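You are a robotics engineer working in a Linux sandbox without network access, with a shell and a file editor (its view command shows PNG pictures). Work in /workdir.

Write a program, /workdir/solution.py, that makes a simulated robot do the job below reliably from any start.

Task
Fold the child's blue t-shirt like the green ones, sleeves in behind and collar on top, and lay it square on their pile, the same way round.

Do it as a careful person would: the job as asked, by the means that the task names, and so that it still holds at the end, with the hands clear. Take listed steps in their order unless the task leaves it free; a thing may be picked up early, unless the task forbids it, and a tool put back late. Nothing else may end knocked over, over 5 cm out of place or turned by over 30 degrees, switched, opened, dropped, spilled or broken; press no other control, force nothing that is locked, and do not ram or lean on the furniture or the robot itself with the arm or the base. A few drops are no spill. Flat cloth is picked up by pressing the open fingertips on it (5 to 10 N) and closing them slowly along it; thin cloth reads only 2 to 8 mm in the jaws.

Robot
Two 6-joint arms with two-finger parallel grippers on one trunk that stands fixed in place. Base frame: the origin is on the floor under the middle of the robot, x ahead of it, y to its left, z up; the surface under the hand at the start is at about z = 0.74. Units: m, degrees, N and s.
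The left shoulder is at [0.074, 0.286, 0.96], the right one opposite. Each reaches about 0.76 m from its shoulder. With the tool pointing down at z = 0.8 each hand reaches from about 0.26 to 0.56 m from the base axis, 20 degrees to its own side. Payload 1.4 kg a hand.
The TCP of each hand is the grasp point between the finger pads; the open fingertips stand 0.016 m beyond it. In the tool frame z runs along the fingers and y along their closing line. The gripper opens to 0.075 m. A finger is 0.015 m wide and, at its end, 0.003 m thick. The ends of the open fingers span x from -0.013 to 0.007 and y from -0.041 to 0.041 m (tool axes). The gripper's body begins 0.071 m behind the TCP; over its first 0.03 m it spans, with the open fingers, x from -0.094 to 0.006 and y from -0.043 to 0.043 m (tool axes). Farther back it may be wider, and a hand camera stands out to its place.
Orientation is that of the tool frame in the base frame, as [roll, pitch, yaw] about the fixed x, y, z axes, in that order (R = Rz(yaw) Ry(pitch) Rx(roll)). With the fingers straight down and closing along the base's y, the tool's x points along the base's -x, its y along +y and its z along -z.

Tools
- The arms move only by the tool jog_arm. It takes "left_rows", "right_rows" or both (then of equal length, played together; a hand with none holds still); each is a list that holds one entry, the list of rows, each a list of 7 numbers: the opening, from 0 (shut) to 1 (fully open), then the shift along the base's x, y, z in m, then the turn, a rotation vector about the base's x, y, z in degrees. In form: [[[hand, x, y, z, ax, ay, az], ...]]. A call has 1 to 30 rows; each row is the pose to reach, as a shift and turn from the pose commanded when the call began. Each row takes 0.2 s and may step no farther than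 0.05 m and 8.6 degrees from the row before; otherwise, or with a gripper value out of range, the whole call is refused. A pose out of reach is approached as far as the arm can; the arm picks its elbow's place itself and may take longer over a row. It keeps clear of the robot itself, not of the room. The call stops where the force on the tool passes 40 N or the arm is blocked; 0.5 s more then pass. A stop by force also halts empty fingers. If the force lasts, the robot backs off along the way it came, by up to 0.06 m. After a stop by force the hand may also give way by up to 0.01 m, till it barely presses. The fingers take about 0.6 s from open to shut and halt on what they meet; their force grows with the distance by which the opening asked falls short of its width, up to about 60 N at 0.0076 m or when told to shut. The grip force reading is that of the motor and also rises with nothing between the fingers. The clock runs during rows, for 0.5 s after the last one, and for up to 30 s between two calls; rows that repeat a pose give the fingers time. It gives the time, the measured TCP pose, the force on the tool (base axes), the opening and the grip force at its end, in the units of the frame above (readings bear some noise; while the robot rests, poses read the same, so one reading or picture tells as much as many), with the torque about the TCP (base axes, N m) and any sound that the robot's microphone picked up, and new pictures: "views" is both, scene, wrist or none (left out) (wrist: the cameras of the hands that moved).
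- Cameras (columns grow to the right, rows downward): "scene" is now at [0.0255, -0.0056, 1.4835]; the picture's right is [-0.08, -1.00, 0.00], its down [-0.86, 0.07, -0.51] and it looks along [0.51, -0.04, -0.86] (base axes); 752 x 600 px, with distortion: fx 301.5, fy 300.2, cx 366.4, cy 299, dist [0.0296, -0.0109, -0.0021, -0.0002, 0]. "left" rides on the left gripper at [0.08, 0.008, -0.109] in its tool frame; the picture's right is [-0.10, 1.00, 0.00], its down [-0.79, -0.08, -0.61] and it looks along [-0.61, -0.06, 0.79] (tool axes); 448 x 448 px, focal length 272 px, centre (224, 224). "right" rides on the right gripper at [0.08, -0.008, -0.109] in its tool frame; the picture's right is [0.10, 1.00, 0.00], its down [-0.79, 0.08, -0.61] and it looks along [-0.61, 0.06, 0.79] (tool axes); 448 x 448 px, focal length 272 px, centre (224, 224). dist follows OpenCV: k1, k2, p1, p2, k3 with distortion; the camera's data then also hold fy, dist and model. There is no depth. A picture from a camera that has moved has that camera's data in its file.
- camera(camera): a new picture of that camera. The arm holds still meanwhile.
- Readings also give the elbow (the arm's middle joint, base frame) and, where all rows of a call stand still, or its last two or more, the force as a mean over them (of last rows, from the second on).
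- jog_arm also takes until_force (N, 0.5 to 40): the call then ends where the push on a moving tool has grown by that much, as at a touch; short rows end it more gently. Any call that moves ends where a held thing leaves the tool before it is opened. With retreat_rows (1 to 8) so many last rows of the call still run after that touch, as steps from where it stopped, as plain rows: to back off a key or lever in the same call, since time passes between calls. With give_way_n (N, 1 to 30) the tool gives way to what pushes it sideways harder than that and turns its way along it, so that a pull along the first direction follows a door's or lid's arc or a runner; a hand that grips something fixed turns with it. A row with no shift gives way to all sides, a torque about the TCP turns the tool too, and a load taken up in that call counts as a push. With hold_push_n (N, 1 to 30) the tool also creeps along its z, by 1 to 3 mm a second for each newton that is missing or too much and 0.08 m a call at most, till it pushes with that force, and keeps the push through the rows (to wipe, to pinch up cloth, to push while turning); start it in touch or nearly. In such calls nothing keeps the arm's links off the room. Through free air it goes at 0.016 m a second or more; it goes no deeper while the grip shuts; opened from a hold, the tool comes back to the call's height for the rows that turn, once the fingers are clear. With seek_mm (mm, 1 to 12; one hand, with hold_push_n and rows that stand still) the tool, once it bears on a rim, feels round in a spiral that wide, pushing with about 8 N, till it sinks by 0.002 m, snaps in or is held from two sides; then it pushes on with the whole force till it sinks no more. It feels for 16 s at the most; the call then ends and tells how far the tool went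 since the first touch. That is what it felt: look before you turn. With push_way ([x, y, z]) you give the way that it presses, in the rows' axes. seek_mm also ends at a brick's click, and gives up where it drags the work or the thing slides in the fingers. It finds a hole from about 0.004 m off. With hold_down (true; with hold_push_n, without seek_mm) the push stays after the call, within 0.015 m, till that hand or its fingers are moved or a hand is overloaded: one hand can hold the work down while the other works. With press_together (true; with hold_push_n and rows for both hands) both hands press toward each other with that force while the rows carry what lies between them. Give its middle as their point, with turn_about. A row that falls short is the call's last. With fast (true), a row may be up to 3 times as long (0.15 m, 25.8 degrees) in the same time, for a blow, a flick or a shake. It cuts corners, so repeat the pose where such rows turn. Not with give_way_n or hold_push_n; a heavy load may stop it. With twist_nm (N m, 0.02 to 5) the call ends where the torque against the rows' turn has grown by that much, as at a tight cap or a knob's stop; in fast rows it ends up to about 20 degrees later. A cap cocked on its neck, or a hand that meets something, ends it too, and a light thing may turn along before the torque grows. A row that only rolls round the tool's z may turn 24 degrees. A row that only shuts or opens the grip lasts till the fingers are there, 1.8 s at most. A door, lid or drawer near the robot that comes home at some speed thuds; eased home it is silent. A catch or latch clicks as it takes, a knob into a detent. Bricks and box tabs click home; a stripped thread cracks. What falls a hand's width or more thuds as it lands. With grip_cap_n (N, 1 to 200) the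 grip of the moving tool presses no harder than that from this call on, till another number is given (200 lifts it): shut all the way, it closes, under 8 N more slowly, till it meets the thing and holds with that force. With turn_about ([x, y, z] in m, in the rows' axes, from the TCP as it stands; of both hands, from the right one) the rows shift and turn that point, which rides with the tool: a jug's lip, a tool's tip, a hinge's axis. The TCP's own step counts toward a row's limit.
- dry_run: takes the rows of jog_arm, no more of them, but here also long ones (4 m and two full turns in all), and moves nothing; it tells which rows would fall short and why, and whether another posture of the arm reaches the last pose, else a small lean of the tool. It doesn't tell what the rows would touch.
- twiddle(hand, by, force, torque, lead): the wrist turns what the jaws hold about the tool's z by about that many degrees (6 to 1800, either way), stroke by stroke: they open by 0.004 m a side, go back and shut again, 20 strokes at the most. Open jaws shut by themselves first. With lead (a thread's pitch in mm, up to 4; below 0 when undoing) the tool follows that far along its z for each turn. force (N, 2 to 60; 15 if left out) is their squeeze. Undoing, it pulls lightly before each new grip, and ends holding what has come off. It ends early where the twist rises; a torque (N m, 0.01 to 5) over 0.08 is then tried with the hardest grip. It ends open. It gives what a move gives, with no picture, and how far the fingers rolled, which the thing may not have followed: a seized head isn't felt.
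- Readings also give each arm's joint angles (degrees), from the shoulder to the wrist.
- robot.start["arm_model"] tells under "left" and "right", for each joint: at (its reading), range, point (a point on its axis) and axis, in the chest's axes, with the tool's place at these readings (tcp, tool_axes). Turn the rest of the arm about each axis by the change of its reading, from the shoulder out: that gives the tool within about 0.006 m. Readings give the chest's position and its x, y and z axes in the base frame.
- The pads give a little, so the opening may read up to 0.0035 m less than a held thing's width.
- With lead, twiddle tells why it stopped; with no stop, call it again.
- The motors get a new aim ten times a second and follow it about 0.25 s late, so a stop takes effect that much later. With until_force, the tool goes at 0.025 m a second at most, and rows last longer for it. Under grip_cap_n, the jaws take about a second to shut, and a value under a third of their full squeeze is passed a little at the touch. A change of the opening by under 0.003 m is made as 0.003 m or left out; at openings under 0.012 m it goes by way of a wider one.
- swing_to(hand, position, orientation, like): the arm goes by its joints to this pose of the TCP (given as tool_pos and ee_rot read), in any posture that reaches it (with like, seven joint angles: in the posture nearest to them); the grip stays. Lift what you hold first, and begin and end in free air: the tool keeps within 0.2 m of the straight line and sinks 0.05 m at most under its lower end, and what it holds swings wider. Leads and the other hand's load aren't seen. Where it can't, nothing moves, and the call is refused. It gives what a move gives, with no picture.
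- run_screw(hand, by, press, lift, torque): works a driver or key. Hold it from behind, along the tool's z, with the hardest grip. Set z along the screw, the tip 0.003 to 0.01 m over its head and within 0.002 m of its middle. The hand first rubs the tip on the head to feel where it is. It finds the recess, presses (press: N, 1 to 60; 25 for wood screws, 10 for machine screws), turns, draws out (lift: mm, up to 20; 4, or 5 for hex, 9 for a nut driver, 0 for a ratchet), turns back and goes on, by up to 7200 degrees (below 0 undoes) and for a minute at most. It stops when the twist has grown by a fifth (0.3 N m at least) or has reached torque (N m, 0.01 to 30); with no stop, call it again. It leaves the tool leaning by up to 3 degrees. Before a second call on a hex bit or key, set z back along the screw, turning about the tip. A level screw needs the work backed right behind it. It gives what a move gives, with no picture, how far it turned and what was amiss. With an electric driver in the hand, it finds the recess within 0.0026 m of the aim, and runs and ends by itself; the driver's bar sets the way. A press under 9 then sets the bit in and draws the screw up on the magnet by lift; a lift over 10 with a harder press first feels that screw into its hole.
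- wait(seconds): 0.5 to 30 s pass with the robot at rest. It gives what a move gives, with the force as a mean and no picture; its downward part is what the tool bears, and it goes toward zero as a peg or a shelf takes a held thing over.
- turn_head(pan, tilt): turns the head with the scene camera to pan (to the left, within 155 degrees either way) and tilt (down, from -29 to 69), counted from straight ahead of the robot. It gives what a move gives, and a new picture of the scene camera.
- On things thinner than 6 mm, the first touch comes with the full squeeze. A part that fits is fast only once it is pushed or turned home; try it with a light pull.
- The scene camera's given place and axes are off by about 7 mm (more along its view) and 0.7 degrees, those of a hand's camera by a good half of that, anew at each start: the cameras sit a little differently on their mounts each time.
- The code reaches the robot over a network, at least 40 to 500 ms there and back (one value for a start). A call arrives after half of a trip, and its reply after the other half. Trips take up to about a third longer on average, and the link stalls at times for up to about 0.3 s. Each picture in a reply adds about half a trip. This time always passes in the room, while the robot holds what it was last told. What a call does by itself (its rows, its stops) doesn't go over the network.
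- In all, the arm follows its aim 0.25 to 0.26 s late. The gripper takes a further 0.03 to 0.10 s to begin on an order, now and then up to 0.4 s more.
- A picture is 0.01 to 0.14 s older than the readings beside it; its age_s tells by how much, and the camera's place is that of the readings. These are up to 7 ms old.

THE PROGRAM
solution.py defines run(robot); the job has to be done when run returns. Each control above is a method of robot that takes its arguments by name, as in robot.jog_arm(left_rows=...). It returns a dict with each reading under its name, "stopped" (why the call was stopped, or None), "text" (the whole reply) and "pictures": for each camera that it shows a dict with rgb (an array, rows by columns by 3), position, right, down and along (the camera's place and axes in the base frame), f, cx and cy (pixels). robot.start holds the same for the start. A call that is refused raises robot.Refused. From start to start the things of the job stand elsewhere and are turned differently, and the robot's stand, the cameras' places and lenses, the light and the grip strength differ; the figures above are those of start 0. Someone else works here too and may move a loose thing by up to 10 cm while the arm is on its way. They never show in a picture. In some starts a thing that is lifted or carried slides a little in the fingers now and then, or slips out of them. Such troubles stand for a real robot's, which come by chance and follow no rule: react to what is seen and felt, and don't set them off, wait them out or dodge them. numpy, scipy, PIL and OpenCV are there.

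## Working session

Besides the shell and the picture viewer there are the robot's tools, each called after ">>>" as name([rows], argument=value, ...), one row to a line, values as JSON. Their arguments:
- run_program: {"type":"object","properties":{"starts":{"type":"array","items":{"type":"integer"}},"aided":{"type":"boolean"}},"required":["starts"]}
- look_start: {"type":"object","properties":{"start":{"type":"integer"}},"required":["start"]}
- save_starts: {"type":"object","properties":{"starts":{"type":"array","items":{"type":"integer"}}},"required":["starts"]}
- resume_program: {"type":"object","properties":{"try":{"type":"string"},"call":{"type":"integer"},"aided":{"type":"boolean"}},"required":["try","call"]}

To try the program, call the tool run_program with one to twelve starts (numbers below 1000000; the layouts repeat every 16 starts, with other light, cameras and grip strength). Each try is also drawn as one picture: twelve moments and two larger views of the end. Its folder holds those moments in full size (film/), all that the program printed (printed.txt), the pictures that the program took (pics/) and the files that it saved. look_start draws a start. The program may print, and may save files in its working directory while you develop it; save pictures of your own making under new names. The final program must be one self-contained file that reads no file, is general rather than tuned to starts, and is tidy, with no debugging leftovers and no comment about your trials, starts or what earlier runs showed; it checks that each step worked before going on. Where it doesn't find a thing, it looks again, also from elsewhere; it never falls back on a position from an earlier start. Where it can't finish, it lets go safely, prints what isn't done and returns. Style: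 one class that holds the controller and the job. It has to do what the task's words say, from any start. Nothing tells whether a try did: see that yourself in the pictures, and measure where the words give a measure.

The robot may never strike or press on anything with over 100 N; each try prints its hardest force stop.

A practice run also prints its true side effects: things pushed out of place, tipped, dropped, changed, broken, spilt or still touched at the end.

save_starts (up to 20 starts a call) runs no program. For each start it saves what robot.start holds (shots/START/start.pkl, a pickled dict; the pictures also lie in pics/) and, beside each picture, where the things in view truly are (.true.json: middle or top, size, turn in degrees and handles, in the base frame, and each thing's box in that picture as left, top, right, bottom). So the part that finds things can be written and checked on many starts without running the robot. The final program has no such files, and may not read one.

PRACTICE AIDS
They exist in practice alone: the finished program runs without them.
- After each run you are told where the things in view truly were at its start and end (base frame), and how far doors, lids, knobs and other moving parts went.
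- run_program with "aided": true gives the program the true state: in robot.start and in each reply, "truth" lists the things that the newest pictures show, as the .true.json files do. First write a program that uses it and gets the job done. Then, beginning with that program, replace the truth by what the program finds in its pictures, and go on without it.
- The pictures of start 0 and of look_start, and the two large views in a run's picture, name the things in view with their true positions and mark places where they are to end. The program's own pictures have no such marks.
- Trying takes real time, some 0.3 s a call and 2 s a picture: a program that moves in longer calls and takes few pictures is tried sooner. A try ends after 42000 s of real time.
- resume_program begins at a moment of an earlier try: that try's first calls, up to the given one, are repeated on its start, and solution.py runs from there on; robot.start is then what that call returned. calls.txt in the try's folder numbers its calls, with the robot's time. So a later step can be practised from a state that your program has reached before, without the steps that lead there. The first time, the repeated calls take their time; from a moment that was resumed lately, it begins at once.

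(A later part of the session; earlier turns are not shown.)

```bash
cd /workdir; ls; wc -l src/*.py; cat src/a_head.py src/b_arms.py
```

```text
dev
pics
runs
shots
solution.py
src
src_033
src_034
src_035
src_039
src_040
src_042
start0
tmp
  127 src/a_head.py
  262 src/b_arms.py
  226 src/c_sight.py
  147 src/d_fit.py
  178 src/e_spread.py
  149 src/f_fold.py
  233 src/g_pile.py
   78 src/h_job.py
    4 src/z_run.py
 1404 total
"""Folds the blue t-shirt and lays it on the pile of green ones."""
import itertools
import math
import re
from collections import namedtuple

import cv2
import numpy as np
from scipy.ndimage import map_coordinates
from scipy.optimize import least_squares
from scipy.spatial.transform import Rotation

HANDS = ("left", "right")
SIDE = {"left": 1, "right": -1}
OTHER = {"left": "right", "right": "left"}
ARM_BASE = {"left": np.array([0.06, 0.3]), "right": np.array([0.06, -0.3])}
PLATE = np.array([0.15, 0.41, 0.885])
TABLE = 0.74
PILE_TOP = TABLE + 0.042
UP = np.array([0.0, 0.0, 1.0])
FINGERTIP = np.array([-0.003, 0.0, 0.016])
WRIST = np.array([-0.044, 0.0, -0.1663])
JAW = 0.075
# Balls (tool frame, radius) that cover fingers, gripper body, wrist and hand camera.
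HAND_BALLS = np.array([
    [-0.004, 0, 0.004, 0.018], [-0.02, 0, -0.04, 0.04], [-0.044, 0, -0.085, 0.06],
    [-0.044, 0, -0.13, 0.035], [-0.044, 0, -0.166, 0.04], [0.085, 0, -0.112, 0.022],
    [0.04, 0, -0.12, 0.012]])
BODY_CORNERS = np.array([[x, y, -0.071] for x in (-0.094, 0.006) for y in (-0.043, 0.043)])

# The shirt lying flat, as (toward the hem, across). One half: neck point, sleeve top, sleeve bottom, armpit, hem corner.
HALF_PATTERN = np.array([[-0.21, 0.05], [-0.122, 0.236], [-0.038, 0.197], [-0.045, 0.152], [0.213, 0.15]])
PATTERN = np.r_[HALF_PATTERN, HALF_PATTERN[::-1] * [1, -1], [[-0.195, 0]]]
NECK, SLEEVE, CUFF, ARMPIT, HEM = ([k, 9 - k] for k in range(5))
FOLD_COST = 0.12
HANG = 1.19
# Length and width of a folded shirt, and how far from the middle the sides are folded to give that width.
FOLDED = np.array([0.229, 0.189])
SLEEVE_FOLD = 0.098
HEM_FOLD = 0.091
# How far beyond the hem the shoulders are laid.
OVERLAP = 0.03
VIEWS = [(0, 58), (-25, 62), (25, 62), (0, 45)]
# Postures of the left hand, like those of the work, that are shown to the camera: x, y, heading and lean.
POSTURES = [(0.48, 0.45, 10, 0), (0.66, 0.4, -10, 45), (0.66, 0.28, -30, 45), (0.66, 0.25, -60, 50), (0.5, 0.08, -90, 30),
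            (0.3, 0.04, -90, 65), (0.48, 0.1, -70, 0), (0.34, 0.24, -10, 0), (0.3, 0.34, -10, 15), (0.54, 0.28, 90, 30)]
# Hangs to spread the shirt in one attempt, the flaw accepted in each attempt, and seconds after which the last begins.
TURNS = 14
ALLOWED_FLAWS = (0.9, 0.95, 1.0, 1.0, 1.2, np.inf, np.inf)
PATIENCE = 1800

# The middle of a folded shirt and the bearing of its collar.
Place = namedtuple("Place", "centre heading")


def norm(v):
    return np.linalg.norm(v, axis=-1)


def unit(degrees):
    return np.array([math.cos(math.radians(degrees)), math.sin(math.radians(degrees))])


def axes(heading):
    """Columns along and across the heading."""
    return np.c_[unit(heading), unit(heading + 90)]


def bearing(v):
    return math.degrees(math.atan2(v[1], v[0]))


def wrap(degrees, period=360):
    return (degrees + period / 2) % period - period / 2


def at(p, z):
    return np.array([p[0], p[1], z])


def turn(axis, degrees):
    return cv2.Rodrigues(np.multiply(axis, math.radians(degrees)))[0]


def tool(heading=0.0, lean=0.0):
    """Fingers down, leant toward the heading and closing across it."""
    return turn(UP, heading) @ turn([0, 1, 0], -lean) @ np.diag([-1.0, 1, -1])


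def project(cam, points):
    d = np.asarray(points, float) - cam["position"]
    z = np.maximum(d @ np.array(cam["along"]), 1e-3)
    x, y = d @ np.array(cam["right"]) / z, d @ np.array(cam["down"]) / z
    if "dist" in cam:
        k1, k2, p1, p2, k3 = cam["dist"]
        r2 = np.minimum(x * x + y * y, 4)
        g = 1 + k1 * r2 + k2 * r2 ** 2 + k3 * r2 ** 3
        x, y = (x * g + 2 * p1 * x * y + p2 * (r2 + 2 * x * x),
                y * g + p1 * (r2 + 2 * y * y) + 2 * p2 * x * y)
    return np.stack([cam["cx"] + cam["f"] * x, cam["cy"] + cam.get("fy", cam["f"]) * y], -1)


def on_plane(cam, pixels, z):
    lens = np.array([[cam["f"], 0, cam["cx"]], [0, cam.get("fy", cam["f"]), cam["cy"]], [0, 0, 1.0]])
    xy = cv2.undistortPoints(np.asarray(pixels, float).reshape(-1, 1, 2), lens,
                             np.array(cam.get("dist", np.zeros(5)), float)).reshape(-1, 2)
    ray = xy[:, :1] * cam["right"] + xy[:, 1:] * cam["down"] + cam["along"]
    length = (z - cam["position"][2]) / np.minimum(ray[:, 2], -0.05)
    return (cam["position"] + ray * length[:, None])[:, :2]


class ShirtFolder:
    """Controller and job."""

    def __init__(self, robot):
        self.robot = robot
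        self.reading = robot.start
        self.opening = {hand: 1.0 for hand in HANDS}
        self.joint_error = {hand: np.zeros(6) for hand in HANDS}
        self.camera_error = np.zeros(6)
        self.aim = {hand: self.pose(hand) for hand in HANDS}
        self.table = self.pile = self.home = self.cam = None
        self.origin = self.front = None
        self.heading = 0.0
        self.released = {hand: np.zeros(2) for hand in HANDS}
        self.random = np.random.default_rng(0)

    # ---------------------------------------------------------------- arm model

    @staticmethod
    def azimuth(hand, p):
        return bearing(np.asarray(p)[:2] - ARM_BASE[hand])

    @staticmethod
    def joints(hand, tip, frame):
        """The six joint angles for a fingertip pose, and how far the arm is stretched."""
        x, y, z = (tip + frame @ (WRIST - FINGERTIP) - at(ARM_BASE[hand], 0.96)).tolist()
        swing = math.atan2(y, x)
        c, s = math.cos(swing), math.sin(swing)
        out, across, up = (np.array([[c, s, 0], [-s, c, 0], [0, 0, 1]]) @ frame).tolist()
        yaw, pitch = math.asin(max(-1, min(1, across[2]))), math.atan2(out[2], -up[2])
        c, s = math.cos(pitch), math.sin(pitch)
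        roll = math.atan2(c * out[1] + s * up[1], -c * out[0] - s * up[0])
        r, h = math.hypot(x, y) - 0.02 - 0.074 * s, z + 0.074 * c
        stretch, upper, fore = math.hypot(r, h), 0.264, 0.2522
        d, line = max(0.05, min(stretch, upper + fore - 1e-6)), math.atan2(r, h)
        shoulder = line - math.acos((upper ** 2 + d * d - fore ** 2) / (2 * upper * d))
        elbow = line + math.acos((fore ** 2 + d * d - upper ** 2) / (2 * fore * d)) + 0.2402 - shoulder
        return np.degrees([swing, shoulder, elbow, math.pi - pitch - shoulder - elbow, yaw, roll]), stretch

    def converted(self, hand, pose, way):
        """A pose as the motors read it turned into the true one (way 1), or the reverse (way -1)."""
        q = self.joints(hand, *pose[:2])[0] + way * self.joint_error[hand]
        slopes, lengths = np.radians([90, q[1], q[1] + q[2], q[1:4].sum()]) - [0, 0, 0.2402, 0], [0.02, 0.264, 0.2522, 0.074]
        frame = tool(q[0], 180 - q[1:4].sum()) @ turn([1, 0, 0], -q[4]) @ turn(UP, q[5])
        wrist = at(ARM_BASE[hand] + np.sin(slopes) @ lengths * unit(q[0]), 0.96 + np.cos(slopes) @ lengths)
        return wrist + frame @ (FINGERTIP - WRIST), frame, *pose[2:]

    def slack(self, hand, tip, frame):
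        """About how many degrees a pose lies inside the arm's limits."""
        q, stretch = self.joints(hand, tip, frame)
        q, longest = q - self.joint_error[hand], 0.512 - 0.0007 * max(self.joint_error[hand][2], 0)
        return min((longest - stretch) * 500, 140 - abs(q[0]), 118 - q[1], q[1] + 88, 170 - q[2],
                   88 - abs(q[3]), 80 - abs(q[4]), 118 - abs(q[5]))

    def leant(self, hand, tip, frame, margin=4, heading=None):
        """The frame, leant (outward, or toward a heading) no more than it takes to reach the tip."""
        axis = at(unit((self.azimuth(hand, tip) if heading is None else heading) - 90), 0)
        best, most = frame, -np.inf
        for lean in sorted(range(-60, 111, 2), key=lambda a: abs(a - 0.1)):
            candidate = turn(axis, lean) @ frame
            slack = self.slack(hand, tip, candidate)
            if slack >= margin:
                return candidate
            if slack > most:
                best, most = candidate, slack
        return best

    def balls(self, hand, tip, frame):
        """Balls that cover the hand and the arm."""
        q, _ = self.joints(hand, tip, frame)
        out = at(unit(q[0]), 0)

        def link(degrees):
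            return out * np.sin(np.radians(degrees)) + UP * np.cos(np.radians(degrees))

        shoulder = at(ARM_BASE[hand], 0.96) + 0.02 * out
        elbow = shoulder + 0.264 * link(q[1])
        crook = elbow + 0.06 * link(q[1] + q[2] - 90)
        wrist = crook + 0.245 * link(q[1] + q[2])
        centres = tip + (HAND_BALLS[:, :3] - FINGERTIP) @ frame.T
        arm = [(centres[4] + 0.045 * link(q[1:4].sum() - 90), 0.04), (wrist, 0.048), (elbow, 0.05),
               ((elbow + shoulder) / 2, 0.04)] + [(wrist + (crook - wrist) * k / 4, 0.04) for k in (1, 2, 3, 4)]
        return np.r_[np.c_[centres, HAND_BALLS[:, 3]], [[*centre, radius] for centre, radius in arm]]

    def clearance(self, poses):
        """The least room between the arms, the robot's mounting plate and the table."""
        left, right = (self.balls(hand, at(tip, max(tip[2], TABLE)), frame)
                       for hand, (tip, frame, *_) in {**self.aim, **poses}.items())
        both = np.r_[left[1:9], right[1:9]]
        arms = (norm(left[:, None, :3] - right[None, :, :3]) - left[:, None, 3] - right[None, :, 3]).min()
        plate = norm(np.maximum(np.abs(both[:, :3] - (PLATE[2] - 0.015) * UP) - at(PLATE, 0.015), 0)) - both[:, 3]
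        rear = np.r_[left[4:9], right[4:9]]
        return min(arms - 0.02, plate.min(), (rear[:, 2] - rear[:, 3]).min() - TABLE)

    @staticmethod
    def nudged(tip, frame):
        """A tip in the air, shifted a little where the hand would graze the table or the mounting plate."""
        centres, radii = tip + (HAND_BALLS[2:, :3] - FINGERTIP) @ frame.T, HAND_BALLS[2:, 3]
        apart = norm(np.maximum(np.abs(centres[:, 1:] - [0, PLATE[2] - 0.015]) - [PLATE[1], 0.015], 0))
        ahead = (PLATE[0] + np.sqrt(np.abs(radii ** 2 - apart ** 2)) - centres[:, 0])[apart < radii].max(initial=0)
        up = TABLE - (centres[2:, 2] - radii[2:]).min()
        return tip + np.clip([ahead, 0, up], 0, 0.02) * (tip[2] > TABLE + 0.005)

    # ---------------------------------------------------------------- moving

    def pose(self, hand):
        """Where the fingertips truly are, and the tool's frame."""
        frame = Rotation.from_euler("xyz", self.reading[hand + "_ee_rot"], degrees=True).as_matrix()
        return self.converted(hand, (self.reading[hand + "_tool_pos"] + frame @ FINGERTIP, frame), 1)

    def tip(self, hand):
        return self.pose(hand)[0]

    def holds(self, hand):
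        return self.opening[hand] == 0 and 0.0008 < self.reading[hand + "_gripper_width"] < 0.025

    def between(self, hand, a, b, share):
        """A pose on the way from a to b; big turns go round the way that the wrist can."""
        change = Rotation.from_matrix(b[1] @ a[1].T).as_rotvec(degrees=True)
        if norm(change) > 90:
            ends = [self.joints(hand, *pose[:2])[0][5] for pose in (a, b)]
            middle = self.joints(hand, (a[0] + b[0]) / 2, turn(change, 0.5) @ a[1])[0][5]
            if abs(middle - np.mean(ends)) > 100:
                change *= 1 - 360 / norm(change)
        return a[0] + (b[0] - a[0]) * share, turn(change, share) @ a[1], b[2]

    def rows(self, ways, step=0.044):
        """Cuts ways, lists of (tip, frame[, opening[, rows]]) for each hand, into reachable rows."""
        def count(a, b, shift, degrees):
            change = np.degrees(Rotation.from_matrix(b[1] @ a[1].T).magnitude())
            return math.ceil(max(norm(b[0] - a[0] - (b[1] - a[1]) @ FINGERTIP) / shift, change / degrees, 1))

        def split(a, b):
            if all(count(self.converted(hand, a[hand], -1), self.converted(hand, b[hand], -1), 0.0495, 8.5) == 1
                   for hand in ways):
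                return [b]
            middle = {hand: self.between(hand, a[hand], b[hand], 0.5) for hand in ways}
            return split(a, middle) + split(middle, b)

        rows = [{hand: (*self.aim[hand], self.opening[hand]) for hand in ways}]
        for stage in zip(*ways.values()):
            start, goal, least = rows[-1], {}, 1
            for hand, (tip, frame, *more) in zip(ways, stage):
                opening = more[0] if more and more[0] is not None else start[hand][2]
                goal[hand] = (np.asarray(tip, float), self.leant(hand, tip, frame, 2), opening)
                least = max([least] + more[1:])
            n = max([least] + [count(start[hand], goal[hand], step, 8) for hand in ways])
            for k in range(1, n + 1):
                row = {}
                for hand in ways:
                    tip, frame, opening = self.between(hand, start[hand], goal[hand], k / n)
                    frame = self.leant(hand, tip, frame, 1)
                    row[hand] = (self.nudged(tip, frame), frame, opening)
                rows += split(rows[-1], row)
        return rows[1:]

    def orders(self, rows):
        """The rows as the robot takes them."""
        orders = {}
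        for hand in rows[0]:
            (tip0, frame0), table, last = self.converted(hand, self.aim[hand], -1), [], np.zeros(3)
            for tip, frame, opening in (self.converted(hand, row[hand], -1) for row in rows):
                change = Rotation.from_matrix(frame @ frame0.T).as_rotvec(degrees=True)
                last = change * (1 - 360 / norm(change)) if norm(change - last) > 180 else change
                table.append([float(opening), *(tip - tip0 - (frame - frame0) @ FINGERTIP).tolist(), *last.tolist()])
            orders[hand + "_rows"] = [table]
        return orders

    def move(self, ways, step=0.044):
        """Plays the ways, less than half a turn in each call; tells whether the arms got through them."""
        rows = self.rows(ways, step)
        while rows:
            batch = list(itertools.takewhile(
                lambda row: all(np.trace(row[hand][1] @ self.aim[hand][1].T) > -0.9 for hand in row), rows[:30]))
            orders, rows = self.orders(batch), rows[len(batch):]
            for hand, (tip, frame, opening) in batch[-1].items():
                self.aim[hand], self.opening[hand] = (tip, frame), opening
            self.reading = self.robot.jog_arm(**orders)
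            short = re.search(r"out of reach.*?row (\d+)", self.reading["text"])
            if self.reading["stopped"] or short and int(short[1]) < len(batch):
                for hand in ways:
                    self.aim[hand] = self.pose(hand)
                    if (width := self.reading[hand + "_gripper_width"]) > 0.012:
                        self.opening[hand] = min(1.0, width / JAW)
                return False
        return True

    @staticmethod
    def rest_pose(hand):
        return np.array([0.2, 0.55 * SIDE[hand], 0.98]), tool(60 * SIDE[hand], 10)

    def way_to_rest(self, hand, tip, frame):
        high = max(tip[2] + 0.01, 0.87)
        middle, turned, _ = self.between(hand, (at(tip, high), frame, 0), (*self.rest_pose(hand), 0), 0.5)
        middle[0] = max(middle[0], 0.32)
        return [(at(tip, high), frame), (middle, turned), self.rest_pose(hand)]

    def rest(self, *hands):
        """Takes the hands up and out of the scene camera's view, one by one if they are in each other's way."""
        for group in [hands] + [[hand] for hand in hands] * 2:
            group = [hand for hand in group if norm(self.aim[hand][0] - self.rest_pose(hand)[0]) > 0.03]
            if group:
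                self.move({hand: self.way_to_rest(hand, *self.aim[hand]) for hand in group})
        for hand in hands:
            if norm(self.tip(hand) - self.aim[hand][0]) > 0.006:
                self.aim[hand] = self.pose(hand)

    def is_free(self, ways):
        """Whether the arms can follow the ways without meeting the table, the robot or each other."""
        rows = self.rows(ways)
        if any(self.clearance(row) < -0.01 or min(self.slack(hand, *row[hand][:2]) for hand in row) < -1
               for row in rows):
            return False
        stride = math.ceil(len(rows) / 29)
        sample = rows[stride - 1:-1:stride] + rows[-1:]
        try:
            return "fall short" not in self.robot.dry_run(**self.orders(sample))["text"]
        except self.robot.Refused:
            return False

    def grips(self, hand, p, closing, heading):
        """Poses that pinch at p with level fingertips, with their costs, best first.

        The jaws should close along the first bearing, and the hand should have the heading.
        """
        tip, found = at(p, TABLE), []
        for way, lean in itertools.product(self.azimuth(hand, p) + np.arange(-110, 111, 10), (0, 24)):
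            frame = self.leant(hand, tip + 0.02 * UP, tool(way, lean), 5, way)
            camera = tip + frame @ (HAND_BALLS[5, :3] - FINGERTIP)
            if self.slack(hand, tip, frame) > 2 and camera[2] - HAND_BALLS[5, 3] > TABLE + 0.003:
                cost = abs(wrap(way + 90 - closing, 180)) + 0.3 * abs(wrap(way - heading)) + 40 * (1 + frame[2, 2])
                found.append((cost, (tip, frame)))
        return sorted(found, key=lambda grip: grip[0])

    def way_to(self, hand, tip, frame, opening):
        near, turned, _ = self.between(hand, (*self.aim[hand], opening), (tip, frame, opening), 0.8)
        middle, halfway, _ = self.between(hand, (*self.aim[hand], opening), (tip, frame, opening), 0.45)
        high = max(0.89, tip[2] + 0.1)
        return [(np.maximum(middle, [0.32, -1, high]), halfway, opening),
                (np.maximum(near, [min(0.28, tip[0]), -1, high]), turned),
                (tip + 0.07 * UP, frame), (tip + 0.02 * UP, frame)]

    def pressed(self, hand, tip, push):
        """Where to aim so that the soft arm presses on the tip's place with about that force."""
        depth = push * norm(tip[:2] - ARM_BASE[hand]) / 170
        return tip - at(unit(self.azimuth(hand, tip)), 0) * (0.65 * depth + 0.004) + UP * (0.003 - depth)

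    def can_pinch(self, poses, then):
        """Whether the hands can pinch at the poses and go on along their ways."""
        return self.is_free({hand: self.way_to(hand, tip, frame, 0.5) + [(self.pressed(hand, tip, 5), frame, None, 3)]
                             + then[hand] for hand, (tip, frame) in poses.items()})

    def pinch(self, poses, opening=0.5, push=5.0):
        """Presses the open fingertips on the cloth and shuts them slowly along it; tells whether all hands hold."""
        ways = {hand: self.way_to(hand, tip, frame, opening) for hand, (tip, frame) in poses.items()}
        if (not self.move(ways) or any(norm(self.tip(hand) - self.aim[hand][0]) > 0.02 for hand in poses)
                or self.has_moved(self.blue)):
            return False
        for hand, (tip, frame) in poses.items():
            widths = [opening] * 2 + [opening * max(k, 0) / 6 for k in range(6, -2, -1)]
            ways[hand] = [(self.pressed(hand, tip, 0), frame)] + [
                (self.pressed(hand, tip, push) + 0.0025 * UP * (k % 2), frame, width) for k, width in enumerate(widths)]
        return self.move(ways) and all(map(self.holds, poses))

    def carry(self, ways, step=0.044):
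        """Moves what the hands hold; tells whether they got through with it."""
        return self.move(ways, step) and all(map(self.holds, ways))

    def let_go(self, sweeps, opening=0.22):
        """Opens a little, strokes the cloth's edge flat along each hand's sweep and goes to rest."""
        ways = {}
        for hand, sweep in sweeps.items():
            tip, frame = self.aim[hand]
            end = tip + at(sweep, 0.002)
            ways[hand] = [(tip, frame, opening, 2), (end, frame, None, 2)] + self.way_to_rest(hand, end, frame)
            self.released[hand] = tip[:2]
        self.move(ways)
        self.rest(*sweeps)
```

```bash
cd /workdir; cat src/c_sight.py src/d_fit.py
```

```text
    # ---------------------------------------------------------------- seeing

    @staticmethod
    def corrected(cam, error):
        """The camera shifted and turned by the error, which is given in its own axes."""
        frame = np.array([cam["right"], cam["down"], cam["along"]])
        right, down, along = Rotation.from_rotvec(error[3:]).as_matrix() @ frame
        return dict(cam, position=cam["position"] + error[:3] @ frame, right=right, down=down, along=along)

    def look(self):
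        return self.corrected(self.robot.camera(camera="scene")["pictures"]["scene"], self.camera_error)

    @staticmethod
    def channels(cam):
        return np.moveaxis(cv2.GaussianBlur(cam["rgb"].astype(np.float32), (0, 0), 0.7), 2, 0)

    def blue(self, cam):
        r, g, b = self.channels(cam)
        return (b - r > np.minimum(0.12 * (b + r) + 3, 24)) & (b > g)

    def green(self, cam):
        r, g, b = self.channels(cam)
        mask = (g - r > 0.07 * (g + r) + 2) & (g - b > 0.07 * (g + b) + 2)
        return cv2.morphologyEx(mask.astype(np.uint8), cv2.MORPH_OPEN, np.ones((3, 3), np.uint8)) > 0

    @staticmethod
    def behind_plate(cam, points):
        """Which places on the table the robot's mounting plate hides."""
        eye = np.asarray(cam["position"])
        crossing = eye[:2] + (points - eye[:2]) * (eye[2] - PLATE[2]) / (eye[2] - TABLE)
        return (np.abs(crossing) < PLATE[:2] + 0.015).all(axis=-1)

    @staticmethod
    def contour(mask):
        """The border of the largest patch in pixels, or None."""
        found, _ = cv2.findContours(mask.astype(np.uint8), cv2.RETR_EXTERNAL, cv2.CHAIN_APPROX_NONE)
        largest = max(found, key=cv2.contourArea, default=None)
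        return largest[:, 0] if largest is not None and cv2.contourArea(largest) > 300 else None

    def outline(self, cam, z=TABLE + 0.005):
        border = self.contour(self.blue(cam))
        return None if border is None else on_plane(cam, border, z)

    @staticmethod
    def grid(centre, heading, size, cell):
        along, across = np.meshgrid(*(np.arange(s / 2, -s / 2, -cell) for s in size), indexing="ij")
        return centre + along[..., None] * unit(heading) + across[..., None] * unit(heading + 90)

    def top_view(self, cam, centre, heading, size, z, cell=0.002):
        """The picture as seen from above, with the heading up; size is (length, width)."""
        ground = self.grid(centre, heading, size, cell)
        pixels = project(cam, np.dstack([ground, np.full(ground.shape[:2], z)])).astype(np.float32)
        return cv2.remap(np.ascontiguousarray(cam["rgb"]), pixels[..., 0], pixels[..., 1],
                         cv2.INTER_CUBIC).astype(np.float32)

    @staticmethod
    def rectangle(points):
        """Centre, heading of the long side, length and width of the rectangle that most points lie on."""
        centre, size, heading = cv2.minAreaRect(points.astype(np.float32))

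        def misfit(x):
            local = np.abs((points - x[:2]) @ axes(x[2]))
            return (local - x[3:] / 2).max(axis=1)

        x = least_squares(misfit, [*centre, heading, *size], loss="cauchy", f_scale=0.003,
                          x_scale=[0.01, 0.01, 3, 0.01, 0.01]).x
        if x[3] < x[4]:
            x[2:] = x[2] + 90, x[4], x[3]
        return x[:2], wrap(x[2], 180), x[3], x[4]

    @staticmethod
    def extent(points, heading):
        """Centre, length and width of the box round the points, with half a pixel added on every side."""
        low, high = (points @ axes(heading)).min(axis=0), (points @ axes(heading)).max(axis=0)
        return axes(heading) @ (low + high) / 2, *(high - low + 0.004)

    def find_table(self, cam, inside):
        """The table's near edge as (inward heading, distance from the origin).

        It is the straight step from dark to light that lies nearest to the point inside. Where none shows, the
        table runs on behind the mounting plate.
        """
        cell, steps = 0.005, []
        for heading in np.arange(-70, 70.1, 1.0):
            window = inside - unit(heading) * 0.26, heading, (0.4, 0.8)
            level = np.log(self.top_view(cam, *window, TABLE, cell).mean(axis=2) + 10)
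            seen = ~self.behind_plate(cam, self.grid(*window, cell))[3:]
            step = (np.clip(level[:-3] - level[3:], -0.25, 0.25) * seen).sum(axis=1) / np.maximum(seen.sum(axis=1), 110)
            steps += [(step[k], heading, 0.06 + (k + 1.5) * cell) for k in np.flatnonzero(step > 0.12)]
        if not steps:
            return 0.0, PLATE[0] + 0.05
        nearest = min(gap for _, _, gap in steps)
        _, heading, gap = max(step for step in steps if step[2] < nearest + 0.02)
        return heading, inside @ unit(heading) - gap

    def find_pile(self, cam, expected=None):
        """The place of the green shirts, or None: a box that covers all the green and none of the bare table."""
        green = self.green(cam)
        patches, _ = cv2.findContours(green.astype(np.uint8), cv2.RETR_EXTERNAL, cv2.CHAIN_APPROX_NONE)
        patches = [patch[:, 0] for patch in patches
                   if len(patch) > (20 if expected else 100) and norm(on_plane(cam, patch, TABLE)).max() < 1.1]
        if not patches:
            return None
        seen = np.concatenate(patches)
        seen = seen[np.linspace(0, len(seen) - 1, 120).astype(int)]
        cloth = cv2.morphologyEx((green | self.blue(cam)).astype(np.uint8), cv2.MORPH_CLOSE, np.ones((5, 5), np.uint8))
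        plate = project(cam, PLATE * [[1, 1, 1], [1, -1, 1], [0, -1, 1], [0, 1, 1]])
        cv2.fillPoly(cloth, [plate.astype(np.int32)], 1)
        bare = cv2.distanceTransform(1 - cloth, cv2.DIST_L2, 5)
        ring = self.resample(np.array([[1, 1], [1, -1], [-1, -1], [-1, 1]]) * FOLDED / 2, 60)

        def misfit(x):
            rim = x[:2] + (ring - [0.006, 0]) @ axes(x[2]).T
            pixels = project(cam, [at(p, z) for z in (TABLE + 0.002, PILE_TOP - 0.004) for p in rim])
            hull = cv2.convexHull(pixels.astype(np.float32))
            return np.r_[[max(0, -cv2.pointPolygonTest(hull, pixel, True)) for pixel in seen.tolist()],
                         map_coordinates(bare, pixels.T[::-1], order=1, mode="nearest")]

        def slope(x):
            return np.transpose([(misfit(x + d) - misfit(x - d)) / (2 * d.sum()) for d in np.diag([0.001, 0.001, 0.3])])

        centre, _, heading = cv2.minAreaRect(on_plane(cam, seen, TABLE + 0.03).astype(np.float32))
        starts = [[*centre, heading], [*centre, heading + 90]]
        if expected:
            starts = [[*expected.centre, expected.heading], [*centre, expected.heading + wrap(heading - expected.heading, 90)]]
        fits = [least_squares(misfit, start, slope, loss="soft_l1", f_scale=1.5, x_scale=[0.01, 0.01, 3])
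                for start in starts]
        x = min(fits, key=lambda fit: fit.cost - (30 if expected and fit is fits[0] else 0)).x
        if expected:
            wrong_way = abs(wrap(x[2] - expected.heading)) > 90
        else:
            view = self.top_view(cam, x[:2], x[2], (FOLDED[0] - 0.06, 0.11), PILE_TOP - 0.01)[..., 1]
            detail = np.abs(cv2.GaussianBlur(view, (0, 0), 1.5) - cv2.GaussianBlur(view, (0, 0), 5))
            wrong_way = detail[-25:].mean() > detail[:25].mean()
        return Place(x[:2] - 0.012 * wrong_way * unit(x[2]), wrap(x[2] + 180 * wrong_way + 1.5))

    def survey(self, z=TABLE + 0.005):
        """Looks with the hands at rest; gives the shirt's outline."""
        self.rest(*HANDS)
        self.cam = self.look()
        return self.outline(self.cam, z)

    def has_moved(self, colour):
        """Whether the colour now shows where it did not at the last survey."""
        before = cv2.dilate(colour(self.cam).astype(np.uint8), np.ones((9, 9), np.uint8))
        return np.count_nonzero(colour(self.look()) & (before == 0)) > 250

    def shows_print(self, cam):
        """Whether there is a light picture within the blue."""
        blue = self.blue(cam)
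        border = self.contour(blue)
        if border is None:
            return False
        inner = cv2.erode(cv2.fillPoly(np.zeros(blue.shape, np.uint8), [border], 1), np.ones((5, 5), np.uint8)) > 0
        red = self.channels(cam)[0]
        return np.count_nonzero(inner & ~blue & (red > 1.5 * np.median(red[blue]))) > 40

    @staticmethod
    def pointing(cam, tip, frame):
        """The fingertips' pixel and the way that they point in the picture."""
        way = project(cam, tip) - project(cam, tip - 0.04 * frame[:, 2])
        return project(cam, tip), way / norm(way)

    def stands_out(self, hand, tip, frame):
        """Whether the camera would see the fingertips well ahead of the rest of the hand."""
        pixel, way = self.pointing(self.cam, tip, frame)
        balls = np.r_[self.balls(hand, tip, frame)[2:], np.c_[tip + (BODY_CORNERS - FINGERTIP) @ frame.T, [0.008] * 4]]
        offsets = (project(self.cam, balls[:, :3]) - pixel) * norm(tip - self.cam["position"]) / self.cam["f"]
        return ((norm(offsets) > balls[:, 3] + 0.09) | (offsets @ way < -balls[:, 3] - 0.004)).all()

    def find_fingertips(self, cam, tip, frame):
        """The shut fingertips' foremost point in the tool frame and its pixel, or None; the last survey is the backdrop."""
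        expected, way = self.pointing(cam, tip, frame)
        grid = np.stack(np.meshgrid(*(c + np.arange(-24, 24.1, 0.25) for c in expected)), -1).astype(np.float32)
        ratio = cam["rgb"].max(axis=2).astype(np.float32) / np.maximum(self.cam["rgb"].max(axis=2), 1)
        shade = cv2.remap(ratio, grid[..., 0], grid[..., 1], cv2.INTER_LINEAR)
        dark, light = np.percentile(shade, [2, 70])
        mask = (shade < (dark + light) / 2) & (norm(grid - expected) < 24)
        count, labels = cv2.connectedComponents(mask.astype(np.uint8))
        if count < 2 or dark > 0.6 * light:
            return None
        shank = norm(grid - expected + 12 * way) < 12
        pixels = grid[labels == max(range(1, count), key=lambda k: np.count_nonzero(shank & (labels == k)))]
        corner = np.clip((project(cam, tip + 0.006 * frame[:, 0]) - expected) @ way, -1, 1)
        return np.array([0.006 * corner, 0, -0.003]), pixels[pixels @ way > (pixels @ way).max() - 1.5].mean(axis=0)

    def show_hand(self, hand):
        """Shows the fingertips to the scene camera before a plain backdrop; gives poses, points and pixels."""
        level = self.cam["rgb"].max(axis=2)
        plain = (level > 0.55 * np.median(level)) & ~self.blue(self.cam) & ~self.green(self.cam)
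        plain = cv2.erode(plain.astype(np.uint8), np.ones((25, 25), np.uint8))
        shifts, seen = sorted(np.mgrid[-8:9, -8:9].reshape(2, -1).T * 0.025, key=norm), []
        for x, y, heading, lean in POSTURES:
            for tip in (at(shift + [x, y * SIDE[hand]], 0.85) for shift in shifts):
                if tip[0] < 0.27 or not map_coordinates(plain, project(self.cam, tip)[::-1, None], order=0)[0]:
                    continue
                pose = tip, self.leant(hand, tip, tool(heading * SIDE[hand], lean))
                way = {hand: [(*pose, 0.0), (*pose, 0.0, 2)]}
                if self.slack(hand, *pose) > 3 and self.stands_out(hand, *pose) and self.is_free(way):
                    if self.move(way) and (found := self.find_fingertips(self.look(), *self.pose(hand))):
                        seen.append((self.pose(hand), *found))
                    break
        self.rest(hand)
        return seen

    def calibrate(self):
        """Fits the scene camera's mounting error and the errors of the joints' readings."""
        seen = {hand: self.show_hand(hand) for hand in HANDS}

        def misfit(x):
            self.camera_error, self.joint_error = x[:6], dict(zip(HANDS, x[6:].reshape(2, 6)))
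            cam = self.corrected(self.cam, x[:6])
            parts = [x / ([0.007, 0.007, 0.014] + [0.01] * 3 + [3, 3, 5, 8, 4, 4] * 2)]
            for hand in HANDS:
                for pose, point, pixel in seen[hand]:
                    tip, frame = self.converted(hand, pose, 1)
                    parts.append(project(cam, tip + frame @ point) - pixel)
                for tip in (at(ARM_BASE[hand] + [reach, 0], TABLE) for reach in (0.32, 0.42)):
                    parts.append((self.converted(hand, (tip, tool()), 1)[0] - tip) / [0.008, 0.008, 0.0015])
            return np.concatenate(parts)

        x = np.zeros(18)
        for loss in ("soft_l1", "cauchy"):
            x = least_squares(misfit, x, loss=loss, f_scale=2, x_scale=[0.01] * 6 + [1] * 12).x
        misfit(x)
        self.aim = {hand: self.converted(hand, self.aim[hand], 1) for hand in HANDS}
    # ---------------------------------------------------------------- reading the shirt's outline

    @staticmethod
    def resample(outline, count):
        ring = np.r_[outline, outline[:1]]
        walked = np.r_[0, np.cumsum(norm(np.diff(ring, axis=0)))]
        marks = np.linspace(0, walked[-1], count, endpoint=False)
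        return np.c_[np.interp(marks, walked, ring[:, 0]), np.interp(marks, walked, ring[:, 1])]

    @staticmethod
    def distance_field(polygon, cell=0.004, reach=0.6):
        """A function that tells how far points (complex numbers) lie outside the polygon; negative inside."""
        origin, size = polygon.mean(axis=0) - reach, int(2 * reach / cell)
        corners = np.round((polygon - origin) / cell * 16).astype(np.int32)
        mask = cv2.fillPoly(np.zeros((size, size), np.uint8), [corners], 1, shift=4)
        field = (cv2.distanceTransform(1 - mask, cv2.DIST_L2, 5) - cv2.distanceTransform(mask, cv2.DIST_L2, 5)
                 + mask) * np.float32(cell)
        shift = np.complex64(complex(*(origin - cell / 2)))

        def distance(points):
            index = (points - shift) * np.float32(1 / cell)
            return field[np.clip(index.imag, 0, size - 1).astype(np.int32),
                         np.clip(index.real, 0, size - 1).astype(np.int32)]
        return distance

    def explain(self, outline, folds):
        """Ways in which the pattern, folded so many times, could give the outline: costs and landmarks, best first.

        A guess holds the pattern's place, turn and shrinking, and each fold's direction and offset from the hull.
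        """
        middle = outline.mean(axis=0)
        rim = (self.resample(outline - middle, 60) @ [1, 1j]).astype(np.complex64)
        in_pattern, in_outline = self.distance_field(PATTERN), self.distance_field(outline - middle)
        marks = (PATTERN @ [1, 1j]).astype(np.complex64)
        directions = np.exp(1j * np.radians(np.arange(360)))
        support = (((outline - middle) @ [1, 1j])[:, None] / directions).real.max(axis=0).astype(np.float32)

        def judge(x):
            place, spin = x[:, :1] + 1j * x[:, 1:2], np.exp(1j * x[:, 2:3])
            long, wide = 1 - np.abs(x[:, 3:4]), 1 - np.abs(x[:, 4:5])
            lines = [(np.exp(1j * x[:, k:k + 1]), x[:, k + 1:k + 2] + support[
                np.round(np.degrees(x[:, k:k + 1])).astype(int) % 360]) for k in range(5, 5 + 2 * folds, 2)]

            def outside(points, lines):
                if not lines:
                    local = (points - place) * spin.conj()
                    return in_pattern(local.real / long + 1j * (local.imag / wide))
                normal, offset = lines[-1]
                beyond = (points * normal.conj()).real - offset
                return np.maximum(beyond, np.minimum(outside(points, lines[:-1]),
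                                                     outside(points - 2 * beyond * normal, lines[:-1])))

            found = place + spin * (marks.real * long + 1j * (marks.imag * wide))
            for normal, offset in lines:
                found = found - 2 * np.maximum((found * normal.conj()).real - offset, 0) * normal
            cost = (np.log1p((outside(rim, lines) / 0.008) ** 2).mean(axis=1)
                    + 0.3 * np.log1p((np.maximum(in_outline(found), 0) / 0.01) ** 2).mean(axis=1)
                    + 0.1 * ((x[:, 3] / 0.08) ** 2 + (x[:, 4] / 0.14) ** 2) + FOLD_COST * folds)
            return cost, found

        random = np.random.default_rng(0)
        count = (1500, 6000, 14000, 14000)[folds]
        hull = cv2.convexHull(outline.astype(np.float32))[:, 0] @ [1, 1j]
        sides = np.roll(hull, -1) - hull
        x = np.zeros((count, 5 + 2 * folds), np.float32)
        x[:, :2] = random.normal(0, 0.06 if folds else 0.02, (count, 2))
        x[:, 2] = random.uniform(0, 2 * np.pi, count)
        x[:, 5::2] = random.choice(np.angle(sides / 1j), (count, folds), p=np.abs(sides) / np.abs(sides).sum())
        spread = np.array([0.02, 0.02, 0.12, 0.03, 0.04] + [0.08, 0.005] * folds, np.float32)
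        cost = judge(x)[0]
        for keep, rounds, size in ((count // 4, 8, 1.2), (count // 12, 25, 0.8), (200, 60, 0.5), (60, 120, 0.2)):
            best = np.argsort(cost)[:keep]
            x, cost = x[best], cost[best]
            for _ in range(rounds):
                step = random.standard_normal(x.shape, np.float32) * (random.random(x.shape) < 0.5)
                trial = x + step * spread * np.float32(size)
                new = judge(trial)[0]
                x[new < cost], cost = trial[new < cost], np.minimum(new, cost)
        cost, found = judge(x[np.argsort(cost)])
        return cost, np.dstack([found.real, found.imag]) + middle

    def guesses(self, outline):
        """Weights and landmarks of the likely ways in which the shirt lies, best first."""
        cost, marks = (np.concatenate(part) for part in zip(*(self.explain(outline, folds) for folds in range(4))))
        best = np.argsort(cost)[:80]
        weights = np.exp((cost.min() - cost[best]) / 0.05)
        return weights / weights.sum(), marks[best]

    def corners(self, outline):
        """The outline's outward corners, each with the bearing in which it points."""
        ring = self.resample(outline, int(cv2.arcLength(outline.astype(np.float32), True) / 0.004))
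        behind, ahead = np.roll(ring, 7, axis=0), np.roll(ring, -7, axis=0)
        chord, bulge = ahead - behind, ring - (ahead + behind) / 2
        outward = np.c_[chord[:, 1], -chord[:, 0]] * np.sign(cv2.contourArea(ring.astype(np.float32), True))
        height = (bulge * outward).sum(axis=1) / np.maximum(norm(chord), 1e-6)
        found = []
        for k in np.argsort(-height):
            if height[k] > 0.005 and all(norm(ring[k] - p) > 0.035 for p, _ in found):
                found.append((ring[k], bearing(outward[k])))
        return found

    def holds_to_try(self, outline, afresh):
        """Pairs of corners to hang the shirt from, best first, each with the chance that it is the hem."""
        worth = np.zeros((len(PATTERN), len(PATTERN)))
        for first, second, value in ((HEM, NECK + SLEEVE + CUFF, 0.2), (NECK, SLEEVE + CUFF, 0.3),
                                     ([1, 2], [4, 7, 8], 0.5), ([7, 8], [5], 0.5), ([4], [5], 1.0)):
            worth[np.ix_(first, second)] = worth[np.ix_(second, first)] = value
        weights, marks = self.guesses(outline)
        weights = weights * np.clip((cv2.contourArea(outline.astype(np.float32)) - 0.035) / 0.03, 0, 1)
        corners, pairs = self.corners(outline), []
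        there = [np.exp(-(norm(marks - p) / 0.045) ** 2) for p, _ in corners]
        for (a, at_a), (b, at_b) in itertools.combinations(zip(corners, there), 2):
            span = norm(a[0] - b[0])
            both = at_a[:, :, None] * at_b[:, None, :]
            hem = weights @ np.maximum(both[:, 4, 5], both[:, 5, 4])
            value = weights @ (both * worth).max(axis=(1, 2)) + 0.5 * span + self.random.normal(0, 0.01)
            again = all(min(norm(p - q) for q in self.released.values()) < 0.05 for p, _ in (a, b))
            if span > 0.09 and not (afresh and again):
                pairs.append((value - 0.25 * (again and hem < 0.5), hem, (a, b)))
        return [pair[1:] for pair in sorted(pairs, key=lambda pair: -pair[0])]

    def fit_flat(self, outline):
        """Neck and heading of the shirt lying flat with its collar near, and its flaw: under 1 if smooth and whole."""
        start = PATTERN - [PATTERN[0, 0], 0]
        edge = np.roll(start, -1, axis=0) - start

        def misfit(x, points):
            along, across = ((points - x[:2]) @ axes(x[2])).T
            offset = np.c_[along / (1 + x[3]), (across - x[5] * along) / (1 + x[4])][:, None] - start
            share = np.clip((offset * edge).sum(axis=2) / norm(edge) ** 2, 0, 1)
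            return np.r_[norm(offset - share[..., None] * edge).min(axis=1), 0.1 * x[3:]]

        def fit(points, centre, heading):
            return least_squares(misfit, [*centre, heading, 0, 0, 0], loss="cauchy", f_scale=0.005,
                                 x_scale=[0.01, 0.01, 3, 0.03, 0.03, 0.05], args=[points])

        rim, middle = self.resample(outline, 400), self.extent(outline, self.heading)[0]
        whole = min((fit(rim[::2], middle + axes(self.heading) @ [-0.21, across], self.heading + twist)
                     for twist in (-10, 10) for across in (-0.02, 0.02)), key=lambda result: result.cost).x
        neck = fit(rim[np.argsort(norm(rim - whole[:2]))[:44]], whole[:2], whole[2]).x[:2]
        heading = bearing(whole[:2] + axes(whole[2]) @ [0.33, 0.33 * whole[5]] - neck)
        body = np.log(self.top_view(self.cam, whole[:2] + 0.21 * unit(heading), heading, (0.3, 0.2), TABLE).sum(axis=2) + 1)
        wrinkles = np.abs(cv2.GaussianBlur(body, (0, 0), 1.5) - cv2.GaussianBlur(body, (0, 0), 6)).mean()
        stray = np.mean(misfit(whole, rim)[:-3] > 0.012)
        return neck, heading, max(wrinkles / 0.022, stray / 0.14, -whole[3] / 0.055, -whole[4] / 0.045,
                                  norm(neck - whole[:2]) / 0.025, norm(neck - self.origin) / 0.07)
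```

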